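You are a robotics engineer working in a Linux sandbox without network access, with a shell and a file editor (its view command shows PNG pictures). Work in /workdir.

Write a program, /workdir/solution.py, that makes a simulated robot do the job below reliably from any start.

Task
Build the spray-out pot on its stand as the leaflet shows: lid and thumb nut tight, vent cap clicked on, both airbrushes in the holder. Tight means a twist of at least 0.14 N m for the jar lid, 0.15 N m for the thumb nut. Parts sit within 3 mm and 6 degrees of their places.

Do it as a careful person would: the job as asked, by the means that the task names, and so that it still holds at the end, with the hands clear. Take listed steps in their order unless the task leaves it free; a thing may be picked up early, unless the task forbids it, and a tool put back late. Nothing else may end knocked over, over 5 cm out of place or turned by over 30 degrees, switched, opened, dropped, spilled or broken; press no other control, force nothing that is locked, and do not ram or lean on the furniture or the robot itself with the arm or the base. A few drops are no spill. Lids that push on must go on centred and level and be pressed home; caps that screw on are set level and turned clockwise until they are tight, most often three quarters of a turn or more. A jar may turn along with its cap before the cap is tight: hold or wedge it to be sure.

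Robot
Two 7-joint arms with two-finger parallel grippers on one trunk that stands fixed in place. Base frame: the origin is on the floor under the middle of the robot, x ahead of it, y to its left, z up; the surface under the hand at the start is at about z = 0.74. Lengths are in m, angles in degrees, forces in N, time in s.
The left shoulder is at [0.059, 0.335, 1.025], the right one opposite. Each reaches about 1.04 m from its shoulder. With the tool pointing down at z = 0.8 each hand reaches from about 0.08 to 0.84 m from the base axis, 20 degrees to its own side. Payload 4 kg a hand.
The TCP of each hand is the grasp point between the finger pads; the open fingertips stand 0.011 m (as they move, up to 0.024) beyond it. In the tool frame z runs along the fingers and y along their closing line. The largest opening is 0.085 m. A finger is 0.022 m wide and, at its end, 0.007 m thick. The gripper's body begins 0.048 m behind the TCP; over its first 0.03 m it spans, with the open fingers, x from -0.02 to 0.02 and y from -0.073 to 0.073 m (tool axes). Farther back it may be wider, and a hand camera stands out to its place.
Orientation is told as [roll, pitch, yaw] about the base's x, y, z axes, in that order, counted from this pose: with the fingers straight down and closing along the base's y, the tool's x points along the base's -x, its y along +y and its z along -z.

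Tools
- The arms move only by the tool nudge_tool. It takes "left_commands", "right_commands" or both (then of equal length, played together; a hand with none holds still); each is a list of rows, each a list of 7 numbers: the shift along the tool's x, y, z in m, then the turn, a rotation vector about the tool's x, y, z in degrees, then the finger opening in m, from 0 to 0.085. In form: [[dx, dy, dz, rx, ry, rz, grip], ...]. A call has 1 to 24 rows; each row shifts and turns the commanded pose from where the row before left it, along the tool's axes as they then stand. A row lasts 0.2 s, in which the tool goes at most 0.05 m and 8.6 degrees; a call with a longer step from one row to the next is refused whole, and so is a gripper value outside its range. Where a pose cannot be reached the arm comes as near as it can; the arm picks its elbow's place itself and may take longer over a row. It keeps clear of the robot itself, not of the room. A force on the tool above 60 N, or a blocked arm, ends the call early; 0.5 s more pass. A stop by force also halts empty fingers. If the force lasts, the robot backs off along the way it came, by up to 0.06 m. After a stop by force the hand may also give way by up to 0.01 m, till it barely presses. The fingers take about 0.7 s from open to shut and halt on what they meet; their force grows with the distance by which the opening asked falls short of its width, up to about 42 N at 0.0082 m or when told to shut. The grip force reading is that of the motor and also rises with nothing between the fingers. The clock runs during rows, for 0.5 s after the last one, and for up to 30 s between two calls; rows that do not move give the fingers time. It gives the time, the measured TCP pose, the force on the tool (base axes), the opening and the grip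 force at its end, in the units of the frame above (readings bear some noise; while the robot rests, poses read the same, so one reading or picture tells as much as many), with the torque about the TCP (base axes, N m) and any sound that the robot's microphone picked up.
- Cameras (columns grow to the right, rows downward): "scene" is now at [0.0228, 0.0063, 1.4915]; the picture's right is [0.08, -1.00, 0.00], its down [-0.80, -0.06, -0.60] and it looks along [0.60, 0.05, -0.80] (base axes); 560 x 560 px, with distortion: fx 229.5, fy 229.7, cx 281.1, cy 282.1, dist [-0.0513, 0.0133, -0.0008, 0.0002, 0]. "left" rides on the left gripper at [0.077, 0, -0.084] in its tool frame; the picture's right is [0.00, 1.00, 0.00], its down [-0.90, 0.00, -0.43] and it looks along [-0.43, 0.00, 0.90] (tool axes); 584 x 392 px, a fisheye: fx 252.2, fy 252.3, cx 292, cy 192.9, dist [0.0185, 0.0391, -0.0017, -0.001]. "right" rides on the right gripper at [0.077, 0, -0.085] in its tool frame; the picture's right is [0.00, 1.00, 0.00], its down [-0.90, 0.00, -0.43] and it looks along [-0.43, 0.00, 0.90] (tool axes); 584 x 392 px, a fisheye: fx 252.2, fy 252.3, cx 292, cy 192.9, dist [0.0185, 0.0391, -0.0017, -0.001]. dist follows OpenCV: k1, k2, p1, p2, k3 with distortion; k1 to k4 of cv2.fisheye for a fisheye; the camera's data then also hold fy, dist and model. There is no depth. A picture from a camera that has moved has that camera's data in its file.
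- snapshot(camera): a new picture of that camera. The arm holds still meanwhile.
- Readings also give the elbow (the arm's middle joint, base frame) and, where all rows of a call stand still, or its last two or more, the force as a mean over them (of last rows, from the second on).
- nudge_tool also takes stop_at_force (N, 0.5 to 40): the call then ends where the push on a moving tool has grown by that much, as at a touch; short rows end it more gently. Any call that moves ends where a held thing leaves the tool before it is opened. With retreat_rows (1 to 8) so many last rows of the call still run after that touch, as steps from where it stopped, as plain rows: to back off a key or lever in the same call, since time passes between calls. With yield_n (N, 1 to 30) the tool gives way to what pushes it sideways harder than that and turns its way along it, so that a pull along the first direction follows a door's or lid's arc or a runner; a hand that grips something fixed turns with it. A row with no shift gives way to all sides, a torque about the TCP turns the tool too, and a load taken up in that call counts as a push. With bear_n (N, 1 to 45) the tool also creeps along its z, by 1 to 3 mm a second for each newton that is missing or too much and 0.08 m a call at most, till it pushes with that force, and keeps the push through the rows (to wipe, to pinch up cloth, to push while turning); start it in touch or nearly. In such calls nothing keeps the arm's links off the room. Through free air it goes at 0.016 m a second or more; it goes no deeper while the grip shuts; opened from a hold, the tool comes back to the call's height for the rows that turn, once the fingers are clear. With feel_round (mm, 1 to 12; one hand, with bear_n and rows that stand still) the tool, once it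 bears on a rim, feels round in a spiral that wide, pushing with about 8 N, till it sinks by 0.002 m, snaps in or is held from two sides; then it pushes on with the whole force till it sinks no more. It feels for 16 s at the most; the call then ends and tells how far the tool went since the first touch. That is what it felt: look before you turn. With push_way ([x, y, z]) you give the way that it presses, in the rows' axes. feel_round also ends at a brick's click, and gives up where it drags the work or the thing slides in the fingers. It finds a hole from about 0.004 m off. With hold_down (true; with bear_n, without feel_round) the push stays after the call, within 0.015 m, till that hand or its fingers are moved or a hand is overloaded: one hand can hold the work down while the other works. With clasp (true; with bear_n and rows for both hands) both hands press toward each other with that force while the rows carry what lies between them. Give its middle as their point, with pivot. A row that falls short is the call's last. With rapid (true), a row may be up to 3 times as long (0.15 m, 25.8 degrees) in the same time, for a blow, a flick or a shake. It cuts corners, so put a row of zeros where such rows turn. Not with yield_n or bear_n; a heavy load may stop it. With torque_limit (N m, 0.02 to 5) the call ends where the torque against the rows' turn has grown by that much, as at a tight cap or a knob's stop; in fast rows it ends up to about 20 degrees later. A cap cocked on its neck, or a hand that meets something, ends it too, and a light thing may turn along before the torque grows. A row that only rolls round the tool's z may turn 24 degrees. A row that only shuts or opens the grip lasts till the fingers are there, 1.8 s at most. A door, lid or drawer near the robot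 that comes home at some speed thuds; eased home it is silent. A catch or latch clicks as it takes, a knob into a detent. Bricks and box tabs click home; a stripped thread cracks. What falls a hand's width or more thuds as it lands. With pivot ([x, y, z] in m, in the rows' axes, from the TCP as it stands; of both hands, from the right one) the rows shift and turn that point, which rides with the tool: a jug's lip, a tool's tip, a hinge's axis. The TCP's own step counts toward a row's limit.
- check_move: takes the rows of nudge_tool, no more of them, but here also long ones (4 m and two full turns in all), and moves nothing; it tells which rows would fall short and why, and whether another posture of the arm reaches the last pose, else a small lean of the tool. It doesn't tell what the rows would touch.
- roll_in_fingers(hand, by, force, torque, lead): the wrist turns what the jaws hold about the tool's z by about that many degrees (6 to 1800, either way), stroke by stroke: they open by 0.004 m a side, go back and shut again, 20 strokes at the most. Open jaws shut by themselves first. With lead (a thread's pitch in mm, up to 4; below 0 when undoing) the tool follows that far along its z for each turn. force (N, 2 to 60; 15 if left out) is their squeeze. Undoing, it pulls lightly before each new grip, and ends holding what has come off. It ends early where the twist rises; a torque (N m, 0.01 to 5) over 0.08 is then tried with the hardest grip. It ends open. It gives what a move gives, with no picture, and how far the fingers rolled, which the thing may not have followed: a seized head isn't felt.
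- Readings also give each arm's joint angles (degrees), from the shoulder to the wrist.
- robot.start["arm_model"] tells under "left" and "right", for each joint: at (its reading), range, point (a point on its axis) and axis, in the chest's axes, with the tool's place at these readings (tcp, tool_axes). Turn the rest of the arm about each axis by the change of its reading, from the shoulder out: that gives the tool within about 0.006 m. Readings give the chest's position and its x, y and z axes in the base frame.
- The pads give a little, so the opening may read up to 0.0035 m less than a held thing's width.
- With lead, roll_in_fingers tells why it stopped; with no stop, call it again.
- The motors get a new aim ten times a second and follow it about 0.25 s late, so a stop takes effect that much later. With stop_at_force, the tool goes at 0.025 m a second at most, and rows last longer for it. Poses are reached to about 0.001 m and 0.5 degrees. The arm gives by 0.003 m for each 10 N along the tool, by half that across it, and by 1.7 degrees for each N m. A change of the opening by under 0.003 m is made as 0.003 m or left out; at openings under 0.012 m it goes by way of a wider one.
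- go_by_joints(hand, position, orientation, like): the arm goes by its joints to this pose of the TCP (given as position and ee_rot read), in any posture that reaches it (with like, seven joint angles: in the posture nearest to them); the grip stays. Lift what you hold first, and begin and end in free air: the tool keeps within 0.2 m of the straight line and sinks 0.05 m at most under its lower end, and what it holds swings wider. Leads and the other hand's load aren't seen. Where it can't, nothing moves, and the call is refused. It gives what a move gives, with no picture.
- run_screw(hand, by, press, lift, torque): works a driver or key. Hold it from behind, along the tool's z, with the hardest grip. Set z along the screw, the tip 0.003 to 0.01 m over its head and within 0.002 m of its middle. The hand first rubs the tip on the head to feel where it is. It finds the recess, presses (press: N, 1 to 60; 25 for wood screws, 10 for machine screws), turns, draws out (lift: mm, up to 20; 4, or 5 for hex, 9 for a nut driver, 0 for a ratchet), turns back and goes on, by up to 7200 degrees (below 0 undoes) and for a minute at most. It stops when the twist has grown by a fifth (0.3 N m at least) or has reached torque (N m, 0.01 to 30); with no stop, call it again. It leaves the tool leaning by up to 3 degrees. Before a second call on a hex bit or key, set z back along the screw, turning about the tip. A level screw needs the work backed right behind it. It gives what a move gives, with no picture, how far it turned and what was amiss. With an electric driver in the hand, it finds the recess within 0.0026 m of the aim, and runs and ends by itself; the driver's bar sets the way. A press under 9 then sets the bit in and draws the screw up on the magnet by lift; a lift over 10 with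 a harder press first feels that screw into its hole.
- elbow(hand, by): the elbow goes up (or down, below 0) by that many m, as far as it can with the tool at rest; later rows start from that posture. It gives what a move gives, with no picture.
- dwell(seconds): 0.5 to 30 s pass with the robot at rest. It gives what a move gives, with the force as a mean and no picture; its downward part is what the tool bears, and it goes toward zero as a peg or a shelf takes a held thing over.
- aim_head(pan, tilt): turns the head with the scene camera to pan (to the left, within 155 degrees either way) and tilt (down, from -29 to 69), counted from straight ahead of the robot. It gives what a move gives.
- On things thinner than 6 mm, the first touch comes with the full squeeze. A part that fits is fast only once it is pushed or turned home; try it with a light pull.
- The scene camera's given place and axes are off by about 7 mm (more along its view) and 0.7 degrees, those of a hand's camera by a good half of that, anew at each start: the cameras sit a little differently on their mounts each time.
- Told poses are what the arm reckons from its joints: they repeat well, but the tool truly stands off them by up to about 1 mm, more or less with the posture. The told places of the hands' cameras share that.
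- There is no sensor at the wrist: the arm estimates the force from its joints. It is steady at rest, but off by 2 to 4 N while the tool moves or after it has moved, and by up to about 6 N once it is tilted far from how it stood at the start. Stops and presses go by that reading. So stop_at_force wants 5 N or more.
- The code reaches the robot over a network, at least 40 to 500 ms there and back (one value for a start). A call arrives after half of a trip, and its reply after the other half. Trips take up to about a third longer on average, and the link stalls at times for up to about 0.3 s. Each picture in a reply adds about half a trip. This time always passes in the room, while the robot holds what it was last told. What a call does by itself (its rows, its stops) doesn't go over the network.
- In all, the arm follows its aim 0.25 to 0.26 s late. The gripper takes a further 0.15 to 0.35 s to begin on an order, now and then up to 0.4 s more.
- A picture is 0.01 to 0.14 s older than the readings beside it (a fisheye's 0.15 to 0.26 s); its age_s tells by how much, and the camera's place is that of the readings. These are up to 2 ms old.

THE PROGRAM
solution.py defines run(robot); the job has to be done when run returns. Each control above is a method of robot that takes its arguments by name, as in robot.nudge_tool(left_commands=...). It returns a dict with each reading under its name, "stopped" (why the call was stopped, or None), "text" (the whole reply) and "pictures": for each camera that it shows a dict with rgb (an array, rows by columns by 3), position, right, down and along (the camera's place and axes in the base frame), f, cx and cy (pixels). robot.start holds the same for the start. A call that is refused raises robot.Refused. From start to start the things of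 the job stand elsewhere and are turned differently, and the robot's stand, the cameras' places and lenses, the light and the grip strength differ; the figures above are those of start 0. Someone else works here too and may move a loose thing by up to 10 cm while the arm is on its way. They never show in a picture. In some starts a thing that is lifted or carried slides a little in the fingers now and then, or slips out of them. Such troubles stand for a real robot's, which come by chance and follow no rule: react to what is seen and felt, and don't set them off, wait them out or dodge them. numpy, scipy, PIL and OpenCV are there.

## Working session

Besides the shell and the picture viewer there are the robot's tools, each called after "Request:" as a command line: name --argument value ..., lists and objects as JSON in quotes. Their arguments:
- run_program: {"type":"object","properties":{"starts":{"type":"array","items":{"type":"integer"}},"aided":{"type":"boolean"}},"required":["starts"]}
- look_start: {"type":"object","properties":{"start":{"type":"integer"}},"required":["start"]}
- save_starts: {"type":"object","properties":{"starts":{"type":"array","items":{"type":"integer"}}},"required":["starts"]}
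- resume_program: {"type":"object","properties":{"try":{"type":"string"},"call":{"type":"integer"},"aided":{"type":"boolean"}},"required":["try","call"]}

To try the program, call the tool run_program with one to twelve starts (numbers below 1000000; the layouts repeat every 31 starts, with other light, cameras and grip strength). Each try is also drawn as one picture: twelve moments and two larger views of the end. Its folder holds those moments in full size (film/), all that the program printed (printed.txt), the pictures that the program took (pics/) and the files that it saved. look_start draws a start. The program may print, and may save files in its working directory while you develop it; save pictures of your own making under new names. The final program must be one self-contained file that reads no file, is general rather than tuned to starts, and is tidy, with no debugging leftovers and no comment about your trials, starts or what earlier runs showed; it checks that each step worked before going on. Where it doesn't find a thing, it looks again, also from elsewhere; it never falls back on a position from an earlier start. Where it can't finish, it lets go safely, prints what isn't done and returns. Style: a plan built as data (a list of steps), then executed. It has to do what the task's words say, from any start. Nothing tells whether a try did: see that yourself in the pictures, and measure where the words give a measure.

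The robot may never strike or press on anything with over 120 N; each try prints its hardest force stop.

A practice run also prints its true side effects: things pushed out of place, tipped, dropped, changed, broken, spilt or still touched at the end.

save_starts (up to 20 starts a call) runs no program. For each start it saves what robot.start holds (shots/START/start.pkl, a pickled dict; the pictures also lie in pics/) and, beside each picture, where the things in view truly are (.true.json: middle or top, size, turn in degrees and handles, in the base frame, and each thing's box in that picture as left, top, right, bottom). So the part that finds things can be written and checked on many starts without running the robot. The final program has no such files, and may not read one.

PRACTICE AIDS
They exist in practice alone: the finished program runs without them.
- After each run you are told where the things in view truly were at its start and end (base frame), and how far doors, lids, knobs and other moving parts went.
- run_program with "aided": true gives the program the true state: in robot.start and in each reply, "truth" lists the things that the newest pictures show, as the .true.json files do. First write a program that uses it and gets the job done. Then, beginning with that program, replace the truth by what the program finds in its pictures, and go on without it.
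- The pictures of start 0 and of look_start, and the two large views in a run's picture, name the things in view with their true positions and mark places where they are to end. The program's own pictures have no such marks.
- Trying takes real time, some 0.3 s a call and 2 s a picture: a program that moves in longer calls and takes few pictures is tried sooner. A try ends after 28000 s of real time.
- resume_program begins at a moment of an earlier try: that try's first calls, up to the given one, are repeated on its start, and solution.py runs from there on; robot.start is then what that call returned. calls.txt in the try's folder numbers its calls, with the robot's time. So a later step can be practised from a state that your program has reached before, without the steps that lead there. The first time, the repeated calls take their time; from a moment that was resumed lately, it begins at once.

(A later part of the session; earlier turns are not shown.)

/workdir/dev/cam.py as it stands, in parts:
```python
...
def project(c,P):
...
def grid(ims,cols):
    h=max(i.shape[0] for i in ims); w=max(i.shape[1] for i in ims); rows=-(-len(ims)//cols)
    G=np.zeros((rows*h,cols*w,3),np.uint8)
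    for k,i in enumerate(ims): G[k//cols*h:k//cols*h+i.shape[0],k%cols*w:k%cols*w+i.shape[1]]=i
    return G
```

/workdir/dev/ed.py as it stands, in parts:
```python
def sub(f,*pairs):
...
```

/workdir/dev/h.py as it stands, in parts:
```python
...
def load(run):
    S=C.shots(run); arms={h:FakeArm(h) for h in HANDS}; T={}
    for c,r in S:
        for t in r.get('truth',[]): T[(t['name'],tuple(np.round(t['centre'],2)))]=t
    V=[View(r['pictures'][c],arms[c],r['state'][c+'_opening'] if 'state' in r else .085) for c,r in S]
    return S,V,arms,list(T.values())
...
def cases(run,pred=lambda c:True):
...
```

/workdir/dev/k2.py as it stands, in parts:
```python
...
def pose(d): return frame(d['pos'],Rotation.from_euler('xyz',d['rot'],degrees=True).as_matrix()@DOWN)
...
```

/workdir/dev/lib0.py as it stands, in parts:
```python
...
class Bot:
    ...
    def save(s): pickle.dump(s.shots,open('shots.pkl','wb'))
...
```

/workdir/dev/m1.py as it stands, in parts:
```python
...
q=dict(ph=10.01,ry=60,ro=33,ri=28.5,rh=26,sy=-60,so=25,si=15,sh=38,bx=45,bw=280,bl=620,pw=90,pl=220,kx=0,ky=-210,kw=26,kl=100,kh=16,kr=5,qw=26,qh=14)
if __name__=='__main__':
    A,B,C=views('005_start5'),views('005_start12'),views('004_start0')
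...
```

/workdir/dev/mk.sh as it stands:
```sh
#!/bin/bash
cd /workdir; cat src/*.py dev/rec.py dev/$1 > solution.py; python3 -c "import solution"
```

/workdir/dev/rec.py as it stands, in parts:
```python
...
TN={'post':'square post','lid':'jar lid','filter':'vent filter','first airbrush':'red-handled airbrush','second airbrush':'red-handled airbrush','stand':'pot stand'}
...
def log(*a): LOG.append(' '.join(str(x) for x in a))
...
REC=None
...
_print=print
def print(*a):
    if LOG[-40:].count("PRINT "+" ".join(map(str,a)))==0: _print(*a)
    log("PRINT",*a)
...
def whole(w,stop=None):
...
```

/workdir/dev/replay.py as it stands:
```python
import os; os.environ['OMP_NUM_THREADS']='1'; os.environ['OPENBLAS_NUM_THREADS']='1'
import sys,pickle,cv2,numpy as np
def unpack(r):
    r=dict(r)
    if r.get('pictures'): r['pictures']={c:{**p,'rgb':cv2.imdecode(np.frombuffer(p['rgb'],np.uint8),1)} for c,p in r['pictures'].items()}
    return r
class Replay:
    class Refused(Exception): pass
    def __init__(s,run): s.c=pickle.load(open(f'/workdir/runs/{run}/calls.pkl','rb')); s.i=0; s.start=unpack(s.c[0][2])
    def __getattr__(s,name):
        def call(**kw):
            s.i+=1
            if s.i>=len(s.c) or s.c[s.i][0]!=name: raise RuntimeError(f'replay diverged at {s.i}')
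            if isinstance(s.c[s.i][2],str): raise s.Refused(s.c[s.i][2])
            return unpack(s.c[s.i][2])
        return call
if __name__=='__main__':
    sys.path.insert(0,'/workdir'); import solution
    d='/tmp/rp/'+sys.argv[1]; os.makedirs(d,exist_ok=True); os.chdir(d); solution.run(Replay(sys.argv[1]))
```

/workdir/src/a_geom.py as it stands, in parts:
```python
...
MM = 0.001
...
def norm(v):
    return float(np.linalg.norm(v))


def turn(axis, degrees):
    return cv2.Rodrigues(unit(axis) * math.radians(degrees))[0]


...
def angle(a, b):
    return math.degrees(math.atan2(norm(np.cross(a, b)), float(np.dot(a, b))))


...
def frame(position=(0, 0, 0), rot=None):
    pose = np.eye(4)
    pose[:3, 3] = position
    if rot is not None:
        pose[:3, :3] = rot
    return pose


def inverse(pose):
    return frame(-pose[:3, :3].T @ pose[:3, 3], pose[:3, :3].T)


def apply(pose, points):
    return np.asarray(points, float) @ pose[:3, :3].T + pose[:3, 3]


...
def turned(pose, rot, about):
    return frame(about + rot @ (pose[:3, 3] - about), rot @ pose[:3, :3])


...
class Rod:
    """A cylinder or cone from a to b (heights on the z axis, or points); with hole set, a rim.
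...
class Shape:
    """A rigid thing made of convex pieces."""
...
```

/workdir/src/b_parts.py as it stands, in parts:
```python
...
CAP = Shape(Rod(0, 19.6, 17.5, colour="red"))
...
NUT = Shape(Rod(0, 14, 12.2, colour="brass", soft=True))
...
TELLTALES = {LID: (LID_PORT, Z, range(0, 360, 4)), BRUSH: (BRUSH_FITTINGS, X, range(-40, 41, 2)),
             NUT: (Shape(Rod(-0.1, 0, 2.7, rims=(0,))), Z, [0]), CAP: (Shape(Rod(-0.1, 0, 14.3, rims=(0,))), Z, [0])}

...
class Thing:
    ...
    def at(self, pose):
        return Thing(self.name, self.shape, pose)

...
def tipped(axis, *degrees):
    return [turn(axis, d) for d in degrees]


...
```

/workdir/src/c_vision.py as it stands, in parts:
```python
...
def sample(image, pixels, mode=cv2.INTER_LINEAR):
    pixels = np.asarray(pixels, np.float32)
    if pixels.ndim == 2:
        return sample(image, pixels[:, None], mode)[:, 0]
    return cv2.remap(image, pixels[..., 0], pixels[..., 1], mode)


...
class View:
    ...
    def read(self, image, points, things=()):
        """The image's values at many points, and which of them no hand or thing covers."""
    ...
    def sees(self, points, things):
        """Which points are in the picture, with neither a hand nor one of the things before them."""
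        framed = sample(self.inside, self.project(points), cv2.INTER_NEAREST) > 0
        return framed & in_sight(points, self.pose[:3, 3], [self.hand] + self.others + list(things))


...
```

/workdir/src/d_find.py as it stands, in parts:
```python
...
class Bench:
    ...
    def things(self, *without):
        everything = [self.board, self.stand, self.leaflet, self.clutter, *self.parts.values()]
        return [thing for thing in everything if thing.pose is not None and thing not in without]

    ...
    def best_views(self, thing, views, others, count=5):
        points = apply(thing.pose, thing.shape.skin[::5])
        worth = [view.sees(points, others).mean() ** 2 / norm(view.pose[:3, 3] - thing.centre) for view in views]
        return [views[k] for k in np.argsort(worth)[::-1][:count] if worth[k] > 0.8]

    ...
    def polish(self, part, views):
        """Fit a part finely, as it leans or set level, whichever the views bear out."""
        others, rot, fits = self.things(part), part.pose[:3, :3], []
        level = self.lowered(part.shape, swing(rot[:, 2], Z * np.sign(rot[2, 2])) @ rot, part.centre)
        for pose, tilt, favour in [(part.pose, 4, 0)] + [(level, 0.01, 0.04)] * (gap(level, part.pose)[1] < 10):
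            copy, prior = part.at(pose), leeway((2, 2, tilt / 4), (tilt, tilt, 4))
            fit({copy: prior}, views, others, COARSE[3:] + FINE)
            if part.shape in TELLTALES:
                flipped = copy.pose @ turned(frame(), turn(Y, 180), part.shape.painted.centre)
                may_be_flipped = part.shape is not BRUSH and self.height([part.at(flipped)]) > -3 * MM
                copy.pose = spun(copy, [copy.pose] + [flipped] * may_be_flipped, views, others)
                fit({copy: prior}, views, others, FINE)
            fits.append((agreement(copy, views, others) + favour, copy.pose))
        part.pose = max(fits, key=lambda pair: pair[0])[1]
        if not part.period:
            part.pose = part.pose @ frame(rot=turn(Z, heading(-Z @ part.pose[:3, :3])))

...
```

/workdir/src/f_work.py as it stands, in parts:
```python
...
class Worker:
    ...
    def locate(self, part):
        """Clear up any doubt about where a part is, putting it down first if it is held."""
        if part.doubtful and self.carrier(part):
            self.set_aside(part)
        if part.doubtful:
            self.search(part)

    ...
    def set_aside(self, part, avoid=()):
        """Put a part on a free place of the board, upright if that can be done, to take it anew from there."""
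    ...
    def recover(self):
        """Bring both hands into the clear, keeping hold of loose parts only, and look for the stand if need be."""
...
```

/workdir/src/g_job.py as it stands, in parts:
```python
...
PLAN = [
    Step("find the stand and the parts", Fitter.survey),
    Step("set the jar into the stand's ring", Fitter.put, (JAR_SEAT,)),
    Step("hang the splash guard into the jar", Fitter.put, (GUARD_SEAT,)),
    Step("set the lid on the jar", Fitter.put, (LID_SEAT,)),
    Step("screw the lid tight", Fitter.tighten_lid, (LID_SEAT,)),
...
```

```bash
cd /workdir && sed -n 175,190p src/b_parts.py; sed -n '/^def spun/,/^$/p' src/d_find.py src/c_vision.py; sed -n '/^class Trace/,$p' src/c_vision.py; cat dev/lib1.py; ls -t dev | head -8; cat dev/t30.py
```

```text
             all_round(30, (8, 2)) + all_round(49, [27]), tipped(Y, 0, 71, 149, 180)),
        Part("vent cap", CAP, None, 0.5, 0, [Grip(35, 9.5)], all_round(35, (10, 4, 16)), tipped(Y, 0, 90)),
        make_airbrush("first airbrush"),
        make_airbrush("second airbrush"),
        Part("thumb nut", NUT, None, 0.36, 0, [Grip(24.6, 3)], disc_grips(24.6, 14), tipped(Y, 0, 90)),
        Part("filter", FILTER, None, 0.45, 0, [Grip(22, 7.5)], disc_grips(22, 15.6), tipped(Y, 0, 90)),
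        Part("jar", JAR, None, 0.2, 0, [Grip(55, 33)], all_round(55, (34, 20, 44), depths=[10]), tipped(Y, 0, 90, 180)),
    ]
    return {part.name: part for part in parts}


# ---------------------------------------------------------------- the hand, in its tool frame

DOWN = np.diag([-1.0, 1.0, -1.0])
FULL_OPENING = 0.085
CAMERA = frame((0.077, 0, -0.085), turn(Y, -25.5) @ turn(Z, 90))
def spun(thing, poses, views, others):
    """The one of these poses, turned about the thing's axis, in which its telltale matches best."""
    feature, axis, angles = TELLTALES[thing.shape]
    return max((pose @ frame(rot=turn(axis, degrees)) for pose in poses for degrees in angles),
               key=lambda pose: evidence(Thing("telltale", feature, pose), views, [thing.at(pose), *others]))

class Trace:
    """The edges of a thing that one view should show."""

    def __init__(self, thing, view, others):
        self.thing, self.view, shape = thing, view, thing.shape
        eye = apply(inverse(thing.pose), view.pose[:3, 3])
        edges = [piece.edges(eye) for piece in shape.pieces]
        points, tangents = joined(edges)
        kinds = np.repeat([(bool(p.colour), p.soft) for p in shape.pieces], [len(e[0]) for e in edges], axis=0)
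        keep = np.ones(len(points), bool) if others is None else view.sees(apply(thing.pose, points), others)
        if shape is not JAR:
            keep[keep] = ~shape.hides(points[keep], eye)
        points, tangents, (painted, soft) = points[keep], tangents[keep], kinds[keep].T
        aside = unit(np.cross(points - eye, tangents)) * 0.9 * MM
        left, right = (shape.painted.hides(eye + 3 * (points - eye + sign * aside), eye, 0.0) for sign in (1, -1))
        outline = (left != right) & painted
        keep = outline | ~soft
        self.points, self.outline = points[keep], outline[keep]
        self.tangents = np.where(left[:, None], -tangents, tangents)[keep]

    def place(self):
        """Points in the room, their pixels, and the directions along and across (outward on an outline)."""
        points = apply(self.thing.pose, self.points)
        pixels = self.view.project(points)
        along = unit(self.view.project(apply(self.thing.pose, self.points + 0.1 * MM * self.tangents)) - pixels)
        return points, pixels, along, along[:, ::-1] * (-1, 1)

    def match(self, reach, by_colour):
        """Look across each edge for the picture's edge: points, normals, offsets (pixels), weights."""
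        points, pixels, along, across = self.place()
        by_colour = by_colour and self.outline.sum() > 8
        image = self.view.colour(self.thing.shape.colour) if by_colour else self.view.image
        steps = np.arange(-reach - 1, reach + 1.01, 0.5)
        lines = pixels[:, None] + steps[:, None] * across[:, None]
        strips = [sample(image, lines + k * along[:, None], cv2.INTER_CUBIC) for k in (-1.2, 0, 1.2)]
        profile = sum(strips) / 3
        drop = profile[:, :-2] - profile[:, 2:]
        slope = 60 * np.maximum(drop, 0) * self.outline[:, None] if by_colour else np.linalg.norm(drop, axis=2)
        before, peak, after = slope[:, :-2], slope[:, 1:-1], slope[:, 2:]
        steps = steps[2:-2]
        merit = np.where((peak >= before) & (peak > after), peak ** 0.7 * np.exp(-(steps / reach) ** 2), 0)
        best = (np.arange(len(points)), merit.argmax(1))
        bend = np.minimum(before[best] - 2 * peak[best] + after[best], -1e-6)
        offsets = steps[best[1]] + np.clip(0.25 * (before[best] - after[best]) / bend, -0.5, 0.5)
        askew = 0 if by_colour else np.sum((strips[0] - strips[2])[:, 2:-2][best] ** 2, axis=1)
        return points, across, offsets, (merit[best] > 0) * peak[best] ** 2 / (peak[best] ** 2 + 1.5 * askew + 20)

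    def merit(self):
        """Per point, how well it lies on an edge; per outline point, how well the colour ends there."""
        _, _, offsets, weights = self.match(2, False)
        points, pixels, _, across = self.place()
        slack = 0.5 + 0.3 * MM * self.view.focal[0] / norm(points[0] - self.view.pose[:3, 3])
        contrast = np.zeros(0)
        if self.outline.any():
            inner, outer = (sample(self.view.colour(self.thing.shape.colour), (pixels + k * across)[self.outline])
                            for k in (-2, 2.5))
            contrast = inner - outer
        return weights * np.exp(-(offsets / slack) ** 2), contrast


def traces(thing, views, others):
    found = [Trace(thing, view, others) for view in views]
    return [trace for trace in found if len(trace.points) > 8]


def agreement(thing, views, others):
    """How well the views bear out the thing's pose, from 0 to 1."""
    merits = [trace.merit() for trace in traces(thing, views, others)]
    if not merits:
        return 0.0
    on_edge, contrast = joined(merits)
    edges = float(on_edge.sum()) / (len(on_edge) + 6)
    return edges if len(contrast) < 8 or thing.shape is JAR else math.sqrt(edges * max(contrast.mean(), 0))


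def evidence(thing, views, others):
    """How much more of the thing's edges the views show than chance would."""
    return sum(float(np.sum(trace.merit()[0] - 0.4)) for trace in traces(thing, views, others))


def leeway(shift, degrees, axes=np.eye(3)):
    """Prior on a pose: spreads (mm and degrees) along and about the given axes, as an information matrix."""
    spread = np.r_[np.broadcast_to(shift, 3) * MM, np.radians(np.broadcast_to(degrees, 3))]
    both = np.kron(np.eye(2), axes)
    return both @ np.diag(1 / np.maximum(spread, 1e-6) ** 2) @ both.T


def fit(priors, views, others=(), passes=COARSE + FINE, slip=False, mounts=False, pads=False):
    """Move things (a dict of thing: leeway) until their edges lie on those in the views. With slip, each
    view's own pose is corrected too; with mounts, the cameras are calibrated; pads adds the fingers' marks."""
    things = list(priors)
    arms = list(dict.fromkeys(view.arm for view in views)) if mounts else []
    loose = list(views) if slip else []
    slot = {item: np.arange(6) + 6 * k for k, item in enumerate(things + loose + arms)}
    prior = block_diag(*priors.values(), *[leeway(0.3, 0.05)] * len(loose), *[leeway(6, 0.6)] * len(arms))
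    moved = np.zeros(len(prior))
    for view in loose:
        moved[slot[view]] = view.slip
    for count, (reach, by_colour) in enumerate(passes):
        if count % 3 == 0:
            seen = [trace for thing in things
                    for trace in traces(thing, views, [t for t in list(others) + things if t is not thing])]
            if pads:
                seen += [Trace(Thing("pads", pad_marks(v.opening), v.tool), v, None) for v in views]
        normal, pull = prior.copy(), -prior @ moved
        for trace in seen:
            view, thing = trace.view, trace.thing
            if thing.name == "pads":
                thing.pose = view.tool
            points, across, offsets, weights = trace.match(reach, by_colour)
            pixels = view.project(points + 1e-6 * np.vstack([np.zeros(3), np.eye(3)])[:, None])
            rate = np.sum((pixels[1:] - pixels[0]) * across, axis=2).T / 1e-6
            eye = view.pose
            levers = np.cross(points - eye[:3, 3], rate)
            blocks = {view.arm: -np.hstack([rate @ eye[:3, :3], levers @ eye[:3, :3]])} if mounts else {}
            if thing in slot:
                blocks[thing] = np.hstack([rate, np.cross(points - thing.centre, rate)])
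                blocks.update({view: -np.hstack([rate, levers])} if slip else {})
            columns, jacobian = np.concatenate([slot[item] for item in blocks]), np.hstack(list(blocks.values()))
            weights = weights / (1 + (offsets / (0.25 * reach)) ** 2) / (0.4 * reach) ** 2
            normal[np.ix_(columns, columns)] += jacobian.T @ (jacobian * weights[:, None])
            pull[columns] += jacobian.T @ (weights * offsets)
        step = np.linalg.solve(normal, pull)
        moved += step
        for thing in things:
            thing.pose = twisted(thing.pose, step[slot[thing]], thing.centre)
        for view in loose:
            view.slip = moved[slot[view]]
        for arm in arms:
            arm.mount = arm.mount @ twisted(np.eye(4), step[slot[arm]], np.zeros(3))
STD=('time','left_','right_','chest','head pan')
class B2(Bot):
    def say(s,h,tag,r):
        s.last=r
        extra=' | '.join(l for l in r['text'].split('\n') if not l.startswith(STD) and 'joints allow' not in l).replace('; the commanded pose now lies on the row\'s line, as far along as the tool got','')
        print(f"[{tag}] t{r['time']}",r[h+'_position'],r[h+'_ee_rot'],'F',r[h+'_wrist_force'],'T',r[h+'_torque'],'op',r[h+'_opening'],r[h+'_grip_force'],extra)
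        return r
    def sync(s,h): s.p[h],s.R[h]=s.meas(h)
    def go(s,h,p=None,R=None,g=None,tag='go',step=.045,turn=8.,**kw):
        p=s.p[h] if p is None else np.array(p,float);R=s.R[h] if R is None else R;g=s.g[h] if g is None else g
        rows=s.rows(h,p,R,g,step,turn);s.g[h]=g
        for i in range(0,len(rows),24):
            s.last=s.r.nudge_tool(**{h+'_commands':rows[i:i+24]},**kw)
            if s.last['stopped']: break
        mp,mR=s.meas(h)
        if s.last['stopped'] or np.linalg.norm(mp-p)>.004: s.sync(h)
        else: s.p[h]=p+.3*(mp-p); s.R[h]=Rot.from_rotvec(.3*Rot.from_matrix(mR@R.T).as_rotvec()).as_matrix()@R
        if tag!='go' or s.last['stopped']: s.say(h,tag,s.last)
    def fine(s,h,p,R):
        es=[]
        for i in range(1):
            s.go(h,p,R);mp,mR=s.meas(h);es.append((np.round((mp-p)*1000,1).tolist(),round(float(np.degrees(Rot.from_matrix(mR@R.T).magnitude())),2)))
            if np.linalg.norm(mp-p)<.0003: break
        print('fine',*es)
    def raw(s,h,rows,tag,**kw):
        r=s.say(h,tag,s.r.nudge_tool(**{h+'_commands':[list(map(float,r))+[s.g[h]] for r in rows]},**kw))
        if tag!='grip': s.sync(h)
        return r
    def grip(s,h,g): s.g[h]=g; s.raw(h,[[0]*6],'grip')
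    def truth(s,h,*names):
        r=s.snap(h)
        for t in r['truth']:
            if t['name'] in names: print('   TRUE',t['name'],t['centre'],t['yaw'],t['tilt'])
def tip(w): return .011+(math.sqrt(57.15**2-(w*500-6)**2)-44)/1000
yaw.py
x9.py
x8.py
x7.py
x6.py
x5.py
x4.py
x3.py
from h import *
ims=[]
for run in ('038_start14059','038_start14587','038_start13531','038_start9304'):
    for c,b,p,V in cases(run,lambda c:c['kind']=='shows' and 'priors' in c and c['part'] in('filter','second airbrush')):
        a=agreement(p,V[1:2],b.things(p))
        if a<.2 and len(V)==2:
            v=V[1]; ah=apply(inverse(v.pose),p.centre)
            print(run,p.name,c['n'],round(a,2),v.tool[:3,3],round(norm(ah),3),round(angle(ah,Z)),v.sees(p.skin,b.things(p)).mean(),in_sight(p.skin,v.pose[:3,3],b.things(p)).mean())
            ims.append(cv2.resize(draw(v,[p],b.things(p),1),None,fx=.75,fy=.75))
ims=(ims+[ims[0]*0]*6)[:6]
C.save('t30.png',np.vstack([np.hstack(ims[:3]),np.hstack(ims[3:])]))
```

```bash
cd /workdir && cat dev/h.py; cat dev/ed.py
```

```text
import os; os.environ['OMP_NUM_THREADS']='1'; os.environ['OPENBLAS_NUM_THREADS']='1'
import glob, time, sys, pickle
import cam as C
for _f in sorted(glob.glob('/workdir/src/*.py')): exec(compile(open(_f).read(),_f,'exec'))
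np.set_printoptions(precision=4,suppress=True,linewidth=170)
class FakeArm:
    def __init__(s,name): s.name=name; s.mount=np.eye(4); s.gain=np.ones(3)
def load(run):
    S=C.shots(run); arms={h:FakeArm(h) for h in HANDS}; T={}
    for c,r in S:
        for t in r.get('truth',[]): T[(t['name'],tuple(np.round(t['centre'],2)))]=t
    V=[View(r['pictures'][c],arms[c],r['state'][c+'_opening'] if 'state' in r else .085) for c,r in S]
    return S,V,arms,list(T.values())
def draw(view,things,others=(),scale=2,box=None,pads=False):
    im=cv2.resize(np.clip(view.image,0,255).astype(np.uint8),None,fx=scale,fy=scale,interpolation=cv2.INTER_CUBIC)
    trs=[Trace(t,view,[o for o in list(others)+list(things) if o is not t]) for t in things]
    if pads: trs.append(Trace(Thing('pads',pad_marks(view.opening),view.tool),view,None))
    for tr in trs:
        if not len(tr.points): continue
        _,px,_,ac=tr.place()
        for p,a,o in zip((px+.5)*scale-.5,ac,tr.outline):
            cv2.circle(im,(int(p[0]*16),int(p[1]*16)),10,(0,255,0) if o else (255,0,255),-1,cv2.LINE_AA,4)
    return im
def crop(view,thing,others=(),size=300,extra=(),margin=1.25):
    px=view.project(thing.corners); c=(px.min(0)+px.max(0))/2; w=max(np.ptp(px,axis=0).max()*margin,30); sc=size/w
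    M=np.array([[sc,0,size/2-c[0]*sc],[0,sc,size/2-c[1]*sc]])
    im=cv2.warpAffine(np.clip(view.image,0,255).astype(np.uint8),M,(size,size),flags=cv2.INTER_CUBIC)
    for t in [thing,*extra]:
        tr=Trace(t,view,[o for o in others if o is not t])
        if len(tr.points):
            _,px,_,ac=tr.place()
            for p,o in zip(px*sc+M[:,2],tr.outline): cv2.circle(im,(int(p[0]*16),int(p[1]*16)),12,(0,255,0) if o else (255,0,255),-1,cv2.LINE_AA,4)
    return im
from replay import unpack
TN={'post':'square post','lid':'jar lid','filter':'vent filter','first airbrush':'red-handled airbrush','second airbrush':'red-handled airbrush','stand':'pot stand'}
def cases(run,pred=lambda c:True):
    f=f'/workdir/runs/{run}/cases.pkl'
    if not os.path.exists(f): f=f'/tmp/rp/{run}/cases.pkl'
    calls=pickle.load(open(f'/workdir/runs/{run}/calls.pkl','rb')); memo={}
    for c in pickle.load(open(f,'rb')):
        if not pred(c): continue
        b=Bench()
        for t in [b.board,b.stand,b.leaflet,b.clutter,*b.parts.values()]: t.pose=c['poses'].get(t.name)
        V=[]
        for d in c['views']:
            if d['n'] not in memo:
                a=FakeArm(d['arm']); a.mount=d['mount']; v=View(unpack(calls[d['n']][2])['pictures'][d['arm']],a,d['opening'],[Thing('hand',hand_shape(k),p) for p,k in d['others']])
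                v.slip=d['slip']; v.gain=a.gain=d['gain']; v.image=(v.image*v.gain).astype(np.float32); v.n=d['n']; v.truth=calls[d['n']][2].get('truth',[]); memo[d['n']]=v
            V.append(memo[d['n']])
        yield c,b,b.parts[c['part']],V

def wrap(d,p=360.): return (d+p/2)%p-p/2
def sub(f,*pairs):
    import glob
    f=glob.glob('/workdir/src/'+f+'*')[0]; s=open(f).read()
    for a,b in zip(pairs[::2],pairs[1::2]):
        if isinstance(a,tuple):
            assert s.count(a[0])==1,(f,a[0],s.count(a[0])); i=s.index(a[0]); j=s.index(a[1],i+1) if a[1] else len(s); s=s[:i]+b+s[j:]
        else:
            assert s.count(a)==1,(f,a,s.count(a)); s=s.replace(a,b)
    open(f,'w').write(s)
```

```bash
cd /workdir/dev && cat > t31.py <<'E'
from h import *
def raw(v,th,size=200):
    px=v.project(th.corners); c=(px.min(0)+px.max(0))/2; w=max(np.ptp(px,axis=0).max()*1.15,30); sc=size/w
    return cv2.warpAffine(np.clip(v.image,0,255).astype(np.uint8),np.array([[sc,0,size/2-c[0]*sc],[0,sc,size/2-c[1]*sc]]),(size,size),flags=cv2.INTER_CUBIC)
if __name__=='__main__':
  ims=[]
  for c,b,p,V in cases('044_start835961',lambda c:c['part']=='thumb nut'):
    if c['kind']=='find': V=b.best_views(p,V,b.things(p),2)
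    for v in V[:2]:
        t=[t for t in v.truth if t['name']=='thumb nut']
        im=raw(v,p); cv2.putText(im,f"{c['n']} {c['kind'][0]} b{angle(p.pose[:3,2],Z):.0f} t{t[0]['tilt'] if t else '?'}",(2,14),0,.5,(0,0,255),1); ims.append(im)
  ims=(ims+[ims[0]*0]*40)[:35]
  C.save('t31.png',np.vstack([np.hstack(ims[i:i+7]) for i in range(0,35,7)]))
E
python3 t31.py; ls -t /tmp/*.png /workdir/pics/t31.png /workdir/dev/t31.png 2>/dev/null | head -3
```

```text
/workdir/pics/t31.png
```

View /workdir/pics/t31.png

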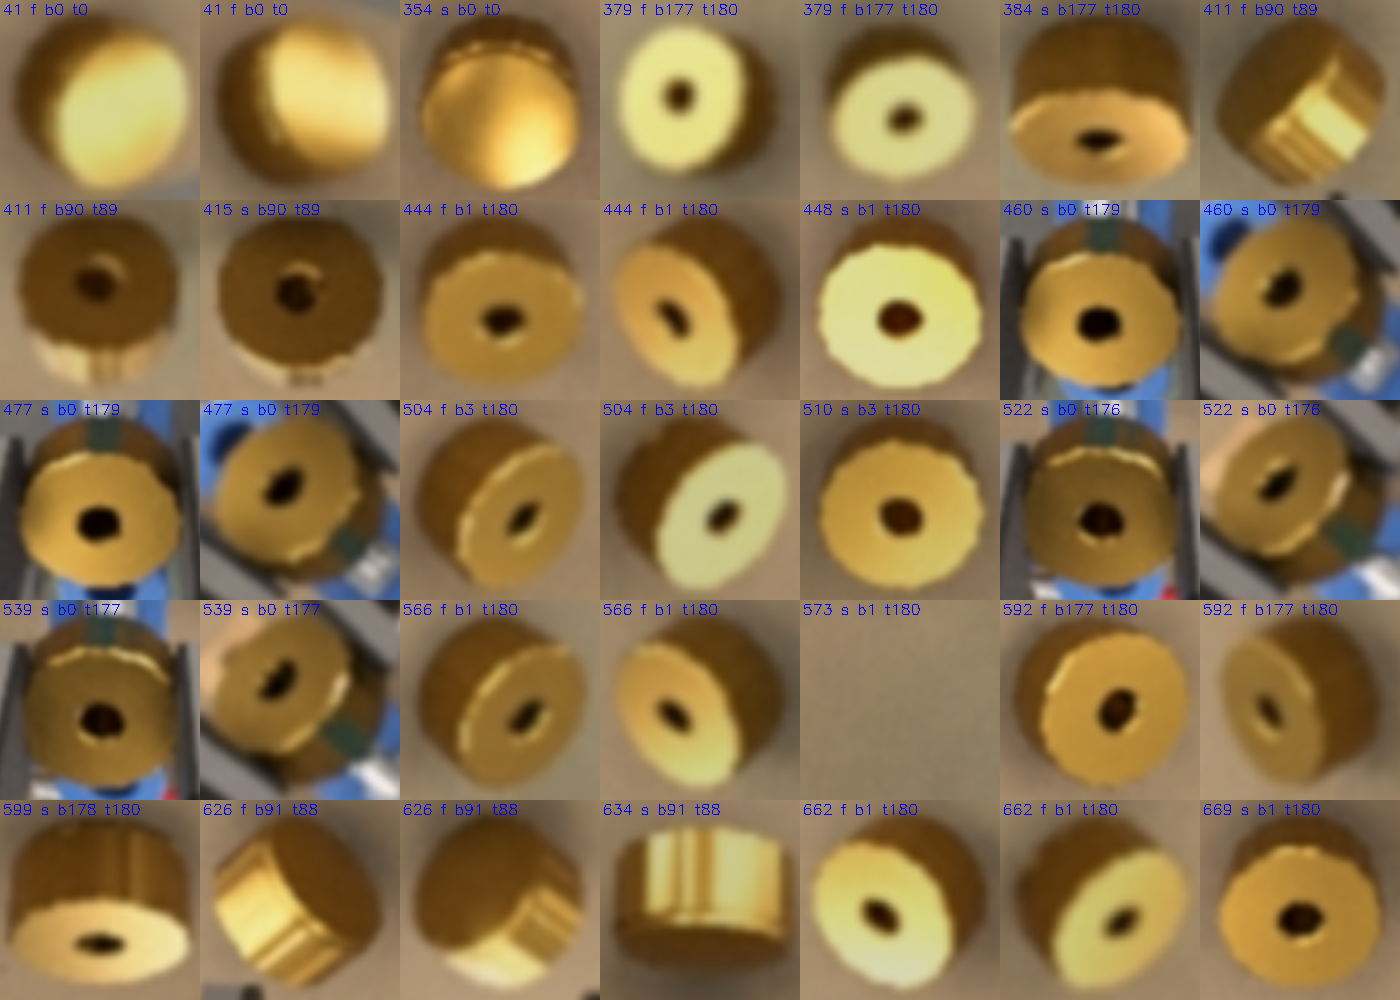

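```bash
cd /workdir/dev && sed -n '/^class View/,/^class Trace/p' ../src/c_vision.py; cat > t32.py <<'E'
from h import *
from t31 import raw
out=[]
for f in sorted(glob.glob('/workdir/runs/*/cases.pkl')):
    run=f.split('/')[-2]
    try: CS=pickle.load(open(f,'rb'))
    except Exception as e: continue
    for c in CS:
        if c['kind']=='find' and c['part'] in('thumb nut','vent cap') and c['ok']:
            P=c['poses'].get(c['part']); t=[t for t in c['truth'] if t['name']==c['part']]
            out.append((run,c['n'],c['part'],round(angle(P[:3,2],Z)),t[0]['tilt'] if t else None))
print(len(out))
for o in out:
    if o[3]>15 or (o[4] or 0)>15: print(o)
E
python3 t32.py
```

```text
class View:
    """A picture from a hand's camera. The arm holds the correction of the camera's mount; slip is
    this picture's own small correction of the told pose."""

    def __init__(self, picture, arm, opening, others=()):
        axes = np.stack([picture["right"], picture["down"], picture["along"]], 1)
        self.told = frame(picture["position"], Rotation.from_matrix(axes).as_matrix())
        self.arm, self.opening, self.others, self.slip = arm, opening, list(others), np.zeros(6)
        self.focal = np.array([picture["f"], picture.get("fy", picture["f"])])
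        self.middle = np.array([picture["cx"], picture["cy"]]) - 0.5
        self.lens = np.r_[np.asarray(picture["dist"])[::-1], 1.0]
        self.image = cv2.GaussianBlur(np.asarray(picture["rgb"], np.float32), (0, 0), 0.7)
        self.gain, self.maps = np.ones(3), {}
        rows, columns = np.indices(self.image.shape[:2])
        off_middle = np.hypot(columns - self.middle[0], rows - self.middle[1])
        self.inside = (off_middle < 1.12 * self.focal[0]).astype(np.uint8)
        self.inside[:4] = self.inside[-4:] = 0

    @property
    def pose(self):
        return twisted(self.told, self.slip, self.told[:3, 3]) @ self.arm.mount

    @property
    def tool(self):
        return twisted(self.told, self.slip, self.told[:3, 3]) @ inverse(CAMERA)

    @property
    def hand(self):
        return Thing("hand", jaws_shape(round(self.opening / MM)), self.tool)

    def project(self, points):
        local = apply(inverse(self.pose), points)
        aside = np.linalg.norm(local[..., :2], axis=-1, keepdims=True) + 1e-12
        off_axis = np.minimum(np.arctan2(aside, local[..., 2:]), 1.6)
        return self.middle + self.focal * local[..., :2] / aside * off_axis * np.polyval(self.lens, off_axis ** 2)

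    def read(self, image, points, things=()):
        """The image's values at many points, and which of them no hand or thing covers."""
        free = self.inside.copy()
        for thing in [self.hand] + self.others + list(things):
            for piece in thing.shape.solids:
                outline = cv2.convexHull(self.project(apply(thing.pose, piece.skin())).astype(np.int32))
                cv2.fillConvexPoly(free, outline, 0)
        pixels = self.project(points)
        return sample(image, pixels), sample(cv2.erode(free, np.ones((5, 5))), pixels, cv2.INTER_NEAREST) > 0

    def balance(self, wood, things):
        """Scale the channels so that these points of the board show its usual colour."""
        values, seen = self.read(self.image, wood, things)
        if seen.sum() > 20:
            self.arm.gain = self.gain * WOOD_COLOUR / np.maximum(np.median(values[seen], axis=0), 1)
        self.image = (self.image * self.arm.gain / self.gain).astype(np.float32)
        self.gain, self.maps = self.arm.gain, {}

    def colour(self, name):
        if name not in self.maps:
            self.maps[name] = likeness(self.image, name)
        return self.maps[name]

    def sees(self, points, things):
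        """Which points are in the picture, with neither a hand nor one of the things before them."""
        framed = sample(self.inside, self.project(points), cv2.INTER_NEAREST) > 0
        return framed & in_sight(points, self.pose[:3, 3], [self.hand] + self.others + list(things))


class Trace:
191
('023_start6', 40, 'thumb nut', 23, 24)
('025_start10', 40, 'thumb nut', 21, 19)
('027_start10', 41, 'thumb nut', 20, 19)
('038_start11418', 41, 'thumb nut', 20, None)
('042_start41701', 41, 'thumb nut', 23, None)
('044_start135077', 41, 'thumb nut', 19, 19)
('044_start835961', 379, 'thumb nut', 177, 180)
('044_start835961', 411, 'thumb nut', 90, 89)
('044_start835961', 444, 'thumb nut', 1, 180)
('044_start835961', 504, 'thumb nut', 3, 180)
('044_start835961', 566, 'thumb nut', 1, 180)
('044_start835961', 592, 'thumb nut', 177, 180)
('044_start835961', 626, 'thumb nut', 91, 88)
('044_start835961', 662, 'thumb nut', 1, 180)
```

```bash
cd /workdir/dev && for f in x10 x11 x12 x13 x14; do echo "## $f"; head -c 700 $f.py; echo; done; echo; cat drops.py | head -50; cat > t33.py <<'E'
import pickle,glob,math,numpy as np,collections
D=collections.defaultdict(list)
for f in sorted(glob.glob('/workdir/runs/*/cases.pkl')):
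    for c in pickle.load(open(f,'rb')):
        if c['kind']=='find' and c['ok'] and 'brush' not in c['part']:
            t=round(math.degrees(math.acos(np.clip(c['poses'][c['part']][2,2],-1,1))))
            if t>30: D[c['part']].append((f.split('/')[-2][:3],t))
for k,v in D.items(): print(k,v)
E
python3 t33.py; cat ../runs/0{34,38,39,42,43,44}_*/printed.txt | grep -E "slipped out" | sed 's/.*: //' | sort | uniq -c
```

```text
## x10
@experiment
def run(w):
    def sw(a,r):
        wr=apply(a.pose,-WRIST*Z)-a.shoulder; out=unit(wr); up=unit(Z-out*out[2]); e=np.array(r[a.name+'_elbow'])-a.shoulder
        return round(math.degrees(math.atan2(a.side*e@np.cross(up,out),e@up)))
    def show(a,tag):
        r=REC.calls[-1][2]; _print(tag,'t',r['time'],np.round(r[a.name+'_joint angles']),np.round(r[a.name+'_elbow'],3),'swivel',sw(a,r),'model',np.round(a.posture(a.pose),2),'gap',np.round(gap(a.pose,a.aim),4),r[a.name+'_wrist_force'],[l for l in r['text'].split('\n') if not l.startswith(STD)])
    for a in w.arms: a.unfold()
    a=w.arms[0]
    def P(p,r): return frame(p,Rotation.from_euler('xyz',r,degrees=True).as_matrix()@DOWN
## x11
@experiment
def run(w):
    for n in ('first airbrush','second airbrush'):
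        p=w.bench.parts[n]; p.grips=[g for g in p.grips if g.width!=11]
    whole(w)

## x12
@experiment
def run(w):
    old=Arm.grip; once=[1]
    def grip(a,part,width):
        if once and part.name=='post':
            once.pop(); a.go(shifted(a.aim,0.034*Z),step=.008); old(a,part,.0095); a.width=width
        else: old(a,part,width)
    Arm.grip=grip
    whole(w,9)

## x13
@experiment
def run(w):
    p=w.bench.parts['first airbrush']; p.rough_grips=[]
    whole(w)

## x14
@experiment
def run(w):
    b=w.bench; arm=w.arms[1]; w.park(w.arms[0]); arm.jaws(0.045)
    pose=b.stand.pose@frame((0,-.058,.022+fingertip(.023)),turn(Z,180)@DOWN)
    w.travel(arm,backed(pose,.05)); arm.touch(pose,9); arm.jaws(0)
    goal=shifted(pose,(-0.02,0.03,0))@frame(rot=turn(Z,8))
    arm.go(shifted(pose,.002*Z),shifted(goal,.002*Z),goal,step=.002); arm.jaws(.045); arm.go(backed(goal,.12)); true(w,arm,'pot stand','pot board')
    whole(w,3)


"""Share of random landings from which a part can be taken.  drops.py N [part]"""
import sys; ARGS=sys.argv[1:]; sys.argv=sys.argv[:1]
from sim import *
ORDER=list(SEATS)
def scene(seed,name):
    rng=np.random.default_rng(seed); B=layout(seed,rng); w=Fitter(Fake()); w.bench=B
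    for a in w.arms: a.aim=a.home
    for n in ORDER[:ORDER.index(name)]:
        s=SEATS[n]; B.parts[n].pose=shifted(w.target(s),-Z*MM*(s.thread.pitch*s.thread.turns if s.thread else 0)); B.parts[n].support=w.support(s)
    p=B.parts[name]; c=p.centre+np.clip(rng.uniform(-.4,1.2),0,1)*(w.target(SEATS[name])[:3,3]-p.centre)
    rest=p.rests[rng.integers(len(p.rests))]
    for k in range(300):
        rot=turn(Z,rng.uniform(0,360))@rest@turn(Z,rng.uniform(0,360)*(not p.period))
        q=B.settled(p.shape,rot,c+rng.normal(0,.025+k*0.001,3))
        if clearance([p.at(q)],B.obstacles(p))>0.0005: break
    p.pose=q
    if not p.period: p.pose=p.pose@frame(rot=turn(Z,heading(-Z@p.pose[:3,:3])))
    return w,p
def takes(w,p):
    b=w.bench; obs=b.obstacles(p)
    for g in grasps(p.grips+p.rough_grips):
        take=p.pose@g.tool
        if take[2,2]>-0.3: continue
        for arm in w.arms:
            if max(arm.strain(take),arm.strain(backed(take,.05)))==math.inf: continue
            hands=[arm.body(backed(take,k),g.width+.012)[0] for k in (0,.025,.05)]
            if b.height(hands[:1])>.0004 and clearance(hands,obs)>.0012 and all(clearance(arm.body(take,g.width+sp)[:1],[p])>-0.3*MM for sp in (.003,.012)): return True
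            break
    return False
def one(a):
    seed,name=a; w,p=scene(seed,name); b=w.bench; res='notake'
    if takes(w,p):
        res='noput' if '-p' in ARGS else 'ok'
        for targets in w.resting_poses(p,()) if '-p' in ARGS else []:
            targets=[t for t in targets if clearance([p.at(t)], b.things(p,b.board))>0.005]
            if targets and w.choose(p,p.grips+p.rough_grips,targets): res='ok'; break
    near=[f'{o.name}:{clearance([p],[o])*1000:.0f}' for o in b.obstacles(p) if clearance([p],[o])<0.025]
    return seed,name,res,np.round(apply(inverse(b.board.pose),p.centre)*1000),round(angle(p.pose[:3,2],Z)),near
if __name__=='__main__':
    names=[n for n in ORDER if len(ARGS)<2 or any(a in n for a in ARGS[1:])]; cnt=collections.Counter()
    for r in Pool(2).imap(one,[(s,n) for n in names for s in range(int(ARGS[0]))]):
        cnt[r[1],r[2]]+=1
        if r[2]!='ok': sys.stdout.write(' '.join(map(str,r))+'\n'); sys.stdout.flush()
    sys.stdout.write(str(dict(cnt))+'\n')
splash guard [('021', 71), ('023', 70), ('023', 69), ('023', 72), ('025', 70), ('025', 71), ('025', 71), ('025', 69), ('025', 70), ('025', 70), ('027', 71), ('027', 69), ('027', 71), ('027', 72), ('029', 69), ('029', 70), ('029', 72), ('029', 72), ('029', 72), ('030', 72), ('038', 70), ('038', 71), ('038', 72), ('038', 72), ('038', 71), ('039', 70), ('039', 71), ('039', 72), ('039', 72), ('039', 71), ('039', 72), ('042', 70), ('042', 71), ('042', 71), ('042', 71), ('042', 72), ('042', 72), ('044', 70), ('044', 70), ('044', 71), ('044', 72)]
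thumb nut [('044', 177), ('044', 90), ('044', 177), ('044', 91)]
      1 the first airbrush has slipped out of the fingers
      1 the jar has slipped out of the fingers
      1 the second airbrush has slipped out of the fingers
      2 the splash guard has slipped out of the fingers
      5 the thumb nut has slipped out of the fingers
```

```bash
cd /workdir/dev && grep -n -A6 "^def grid\|^def sample" ../src/*.py; cat > t34.py <<'E'
from h import *
def darkness(thing,view,others,r=4,R=7.5):
    disc=grid((-9*MM,-9*MM),(9*MM,9*MM),MM).reshape(-1,3); rad=np.linalg.norm(disc,axis=1)/MM
    pts=apply(thing.pose,disc)
    a=angle(apply(inverse(thing.pose),view.pose[:3,3]),-Z)
    if a>72 or not view.sees(pts[rad<R+.7],others).all(): return None
    light=sample(view.image,view.project(pts)).sum(1)
    return round(float(1-light[rad<r].min()/light[abs(rad-R)<.7].min()),2),round(a)
if __name__=='__main__':
  runs=[f.split('/')[-2] for f in sorted(glob.glob('/workdir/runs/0[34]*/cases.pkl'))]
  lo=[]
  for run in runs:
    for c,b,p,V in cases(run,lambda c:c['part']=='thumb nut' and c['kind']=='find' and c['ok']):
        O=b.things(p); V=b.best_views(p,V,O)
        fl=p.pose@turned(frame(),turn(Y,180),p.shape.centre)
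        A,B=[[d for v in V if (d:=darkness(p.at(q),v,O))] for q in (p.pose,fl)]
        if '835961' in run: print(c['n'],round(angle(p.pose[:3,2],Z)),A,B)
        else: lo+=[d[0] for d in B]
  print(len(lo),np.percentile(lo,[0,50,90,99,100]))
E
time python3 t34.py
```

```text
../src/c_vision.py:35:def sample(image, pixels, mode=cv2.INTER_LINEAR):
../src/c_vision.py-36-    pixels = np.asarray(pixels, np.float32)
../src/c_vision.py-37-    if pixels.ndim == 2:
../src/c_vision.py-38-        return sample(image, pixels[:, None], mode)[:, 0]
../src/c_vision.py-39-    return cv2.remap(image, pixels[..., 0], pixels[..., 1], mode)
../src/c_vision.py-40-
../src/c_vision.py-41-
--
../src/d_find.py:8:def grid(low, high, pitch):
../src/d_find.py-9-    xs, ys = (np.arange(a, b + pitch / 2, pitch) for a, b in zip(low, high))
../src/d_find.py-10-    return np.stack(np.broadcast_arrays(xs[:, None], ys, 0.0), -1)
../src/d_find.py-11-
../src/d_find.py-12-
../src/d_find.py-13-def within(points, low, high):
../src/d_find.py-14-    return np.all((points[..., :2] > low) & (points[..., :2] < high), axis=-1)
41 0 [] [(-0.09, 39), (-0.37, 44), (-0.08, 50), (-0.31, 39), (-0.41, 50)]
379 177 [(0.8, 39), (0.78, 34), (0.76, 13)] []
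411 90 [(0.03, 64)] [(0.56, 25), (0.36, 60)]
444 1 [] [(0.87, 36), (0.77, 54), (0.85, 52), (0.63, 15)]
504 3 [] [(0.8, 54), (0.86, 53), (0.85, 53), (0.7, 13)]
566 1 [] [(0.8, 53), (0.81, 52), (0.66, 14)]
592 177 [(0.86, 32), (0.65, 61), (0.76, 24), (0.89, 42)] []
626 91 [(0.77, 48)] [(-0.04, 63), (-0.17, 50)]
662 1 [] [(0.87, 44), (0.8, 54), (0.69, 58), (0.82, 17)]
229 [-0.59   -0.19   -0.04    0.0172  0.08  ]
real	0m29.031s
user	0m24.484s
sys	0m1.274s
```

```bash
cd /workdir && python3 - <<'E'
exec(open('/workdir/dev/ed.py').read())
if 'def bore_seen' not in open('/workdir/src/d_find.py').read():
  sub('b','''             NUT: (Shape(Rod(-0.1, 0, 2.7, rims=(0,))), Z, [0]), CAP:''','''             CAP:''')
  sub('d','def spun(thing, poses, views, others):','''def bore_seen(nut, views, others):
    """How clearly the views show a dark hole in the middle of the nut's foot; below 0 if they show none."""
    face = grid((-8 * MM, -8 * MM), (8 * MM, 8 * MM), MM).reshape(-1, 3)
    radius = np.linalg.norm(face, axis=1) / MM
    middle, ring, total = apply(nut.pose, face[radius < 4]), apply(nut.pose, face[abs(radius - 7.5) < 0.7]), 0.0
    for view in views:
        if angle(apply(inverse(nut.pose), view.pose[:3, 3]), -Z) < 72 and view.sees(ring, others).all():
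            inner, outer = (sample(view.image, view.project(points)).sum(1).min() for points in (middle, ring))
            total += 0.8 - inner / max(outer, 1)
    return total


def spun(thing, poses, views, others):''',
  '''            if part.shape in TELLTALES:
                flipped = copy.pose @ turned(frame(), turn(Y, 180), part.shape.painted.centre)
''','''            flipped = copy.pose @ turned(frame(), turn(Y, 180), part.shape.painted.centre)
            if part.shape is NUT:
                copy = max(copy, part.at(flipped), key=lambda nut: bore_seen(nut, views, others))
            if part.shape in TELLTALES:
''')
E
cat > dev/x15.py <<'E'
def upset(w,part,goal):
    """practice only: tip a part over to about this tilt, guided by the truth"""
    rests,stores=part.rests,part.stores; part.stores=()
    def tilt():
        t=[t for t in REC.truth if t['name']==TN.get(part.name,part.name)]
        return t[0]['tilt'] if t else angle(part.pose[:3,2],Z)
    for k in range(4):
        try:
            w.used_places.clear(); w.locate(part)
            now=tilt() if k else angle(part.pose[:3,2],Z)
            log('UPSET',part.name,'now',now,'goal',goal)
            if abs(now-goal)<35: break
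            part.rests=tipped(Y,goal,90) if now<45 else tipped(Y,goal)
            w.set_aside(part)
        except (Trouble,REC.Refused) as e:
            log('UPSET TROUBLE',e); w.recover()
    part.rests,part.stores=rests,stores; part.doubtful=True
    _print('upset',part.name,round(now))
GOALS={0:{'1':180,'2':180,'3':180,'6':90,'7':180,'8':90,'9':90,'10':180},
       1:{'1':90,'2':149,'3':90,'6':180,'7':90,'8':90,'9':90,'10':90}}
@experiment
def run(w):
    global mark
    old=mark; goals=GOALS[int(abs(REC.start['pictures']['left']['rgb'].astype(int).sum()))%2]
    def mark(w,n):
        if n in goals:
            old(w,n+'.0'); upset(w,w.bench.parts[PLAN[int(n)].arguments[0].part],goals[n])
        old(w,n)
    whole(w,11)
E
bash dev/mk.sh x15.py
```

```text
(no output)
```

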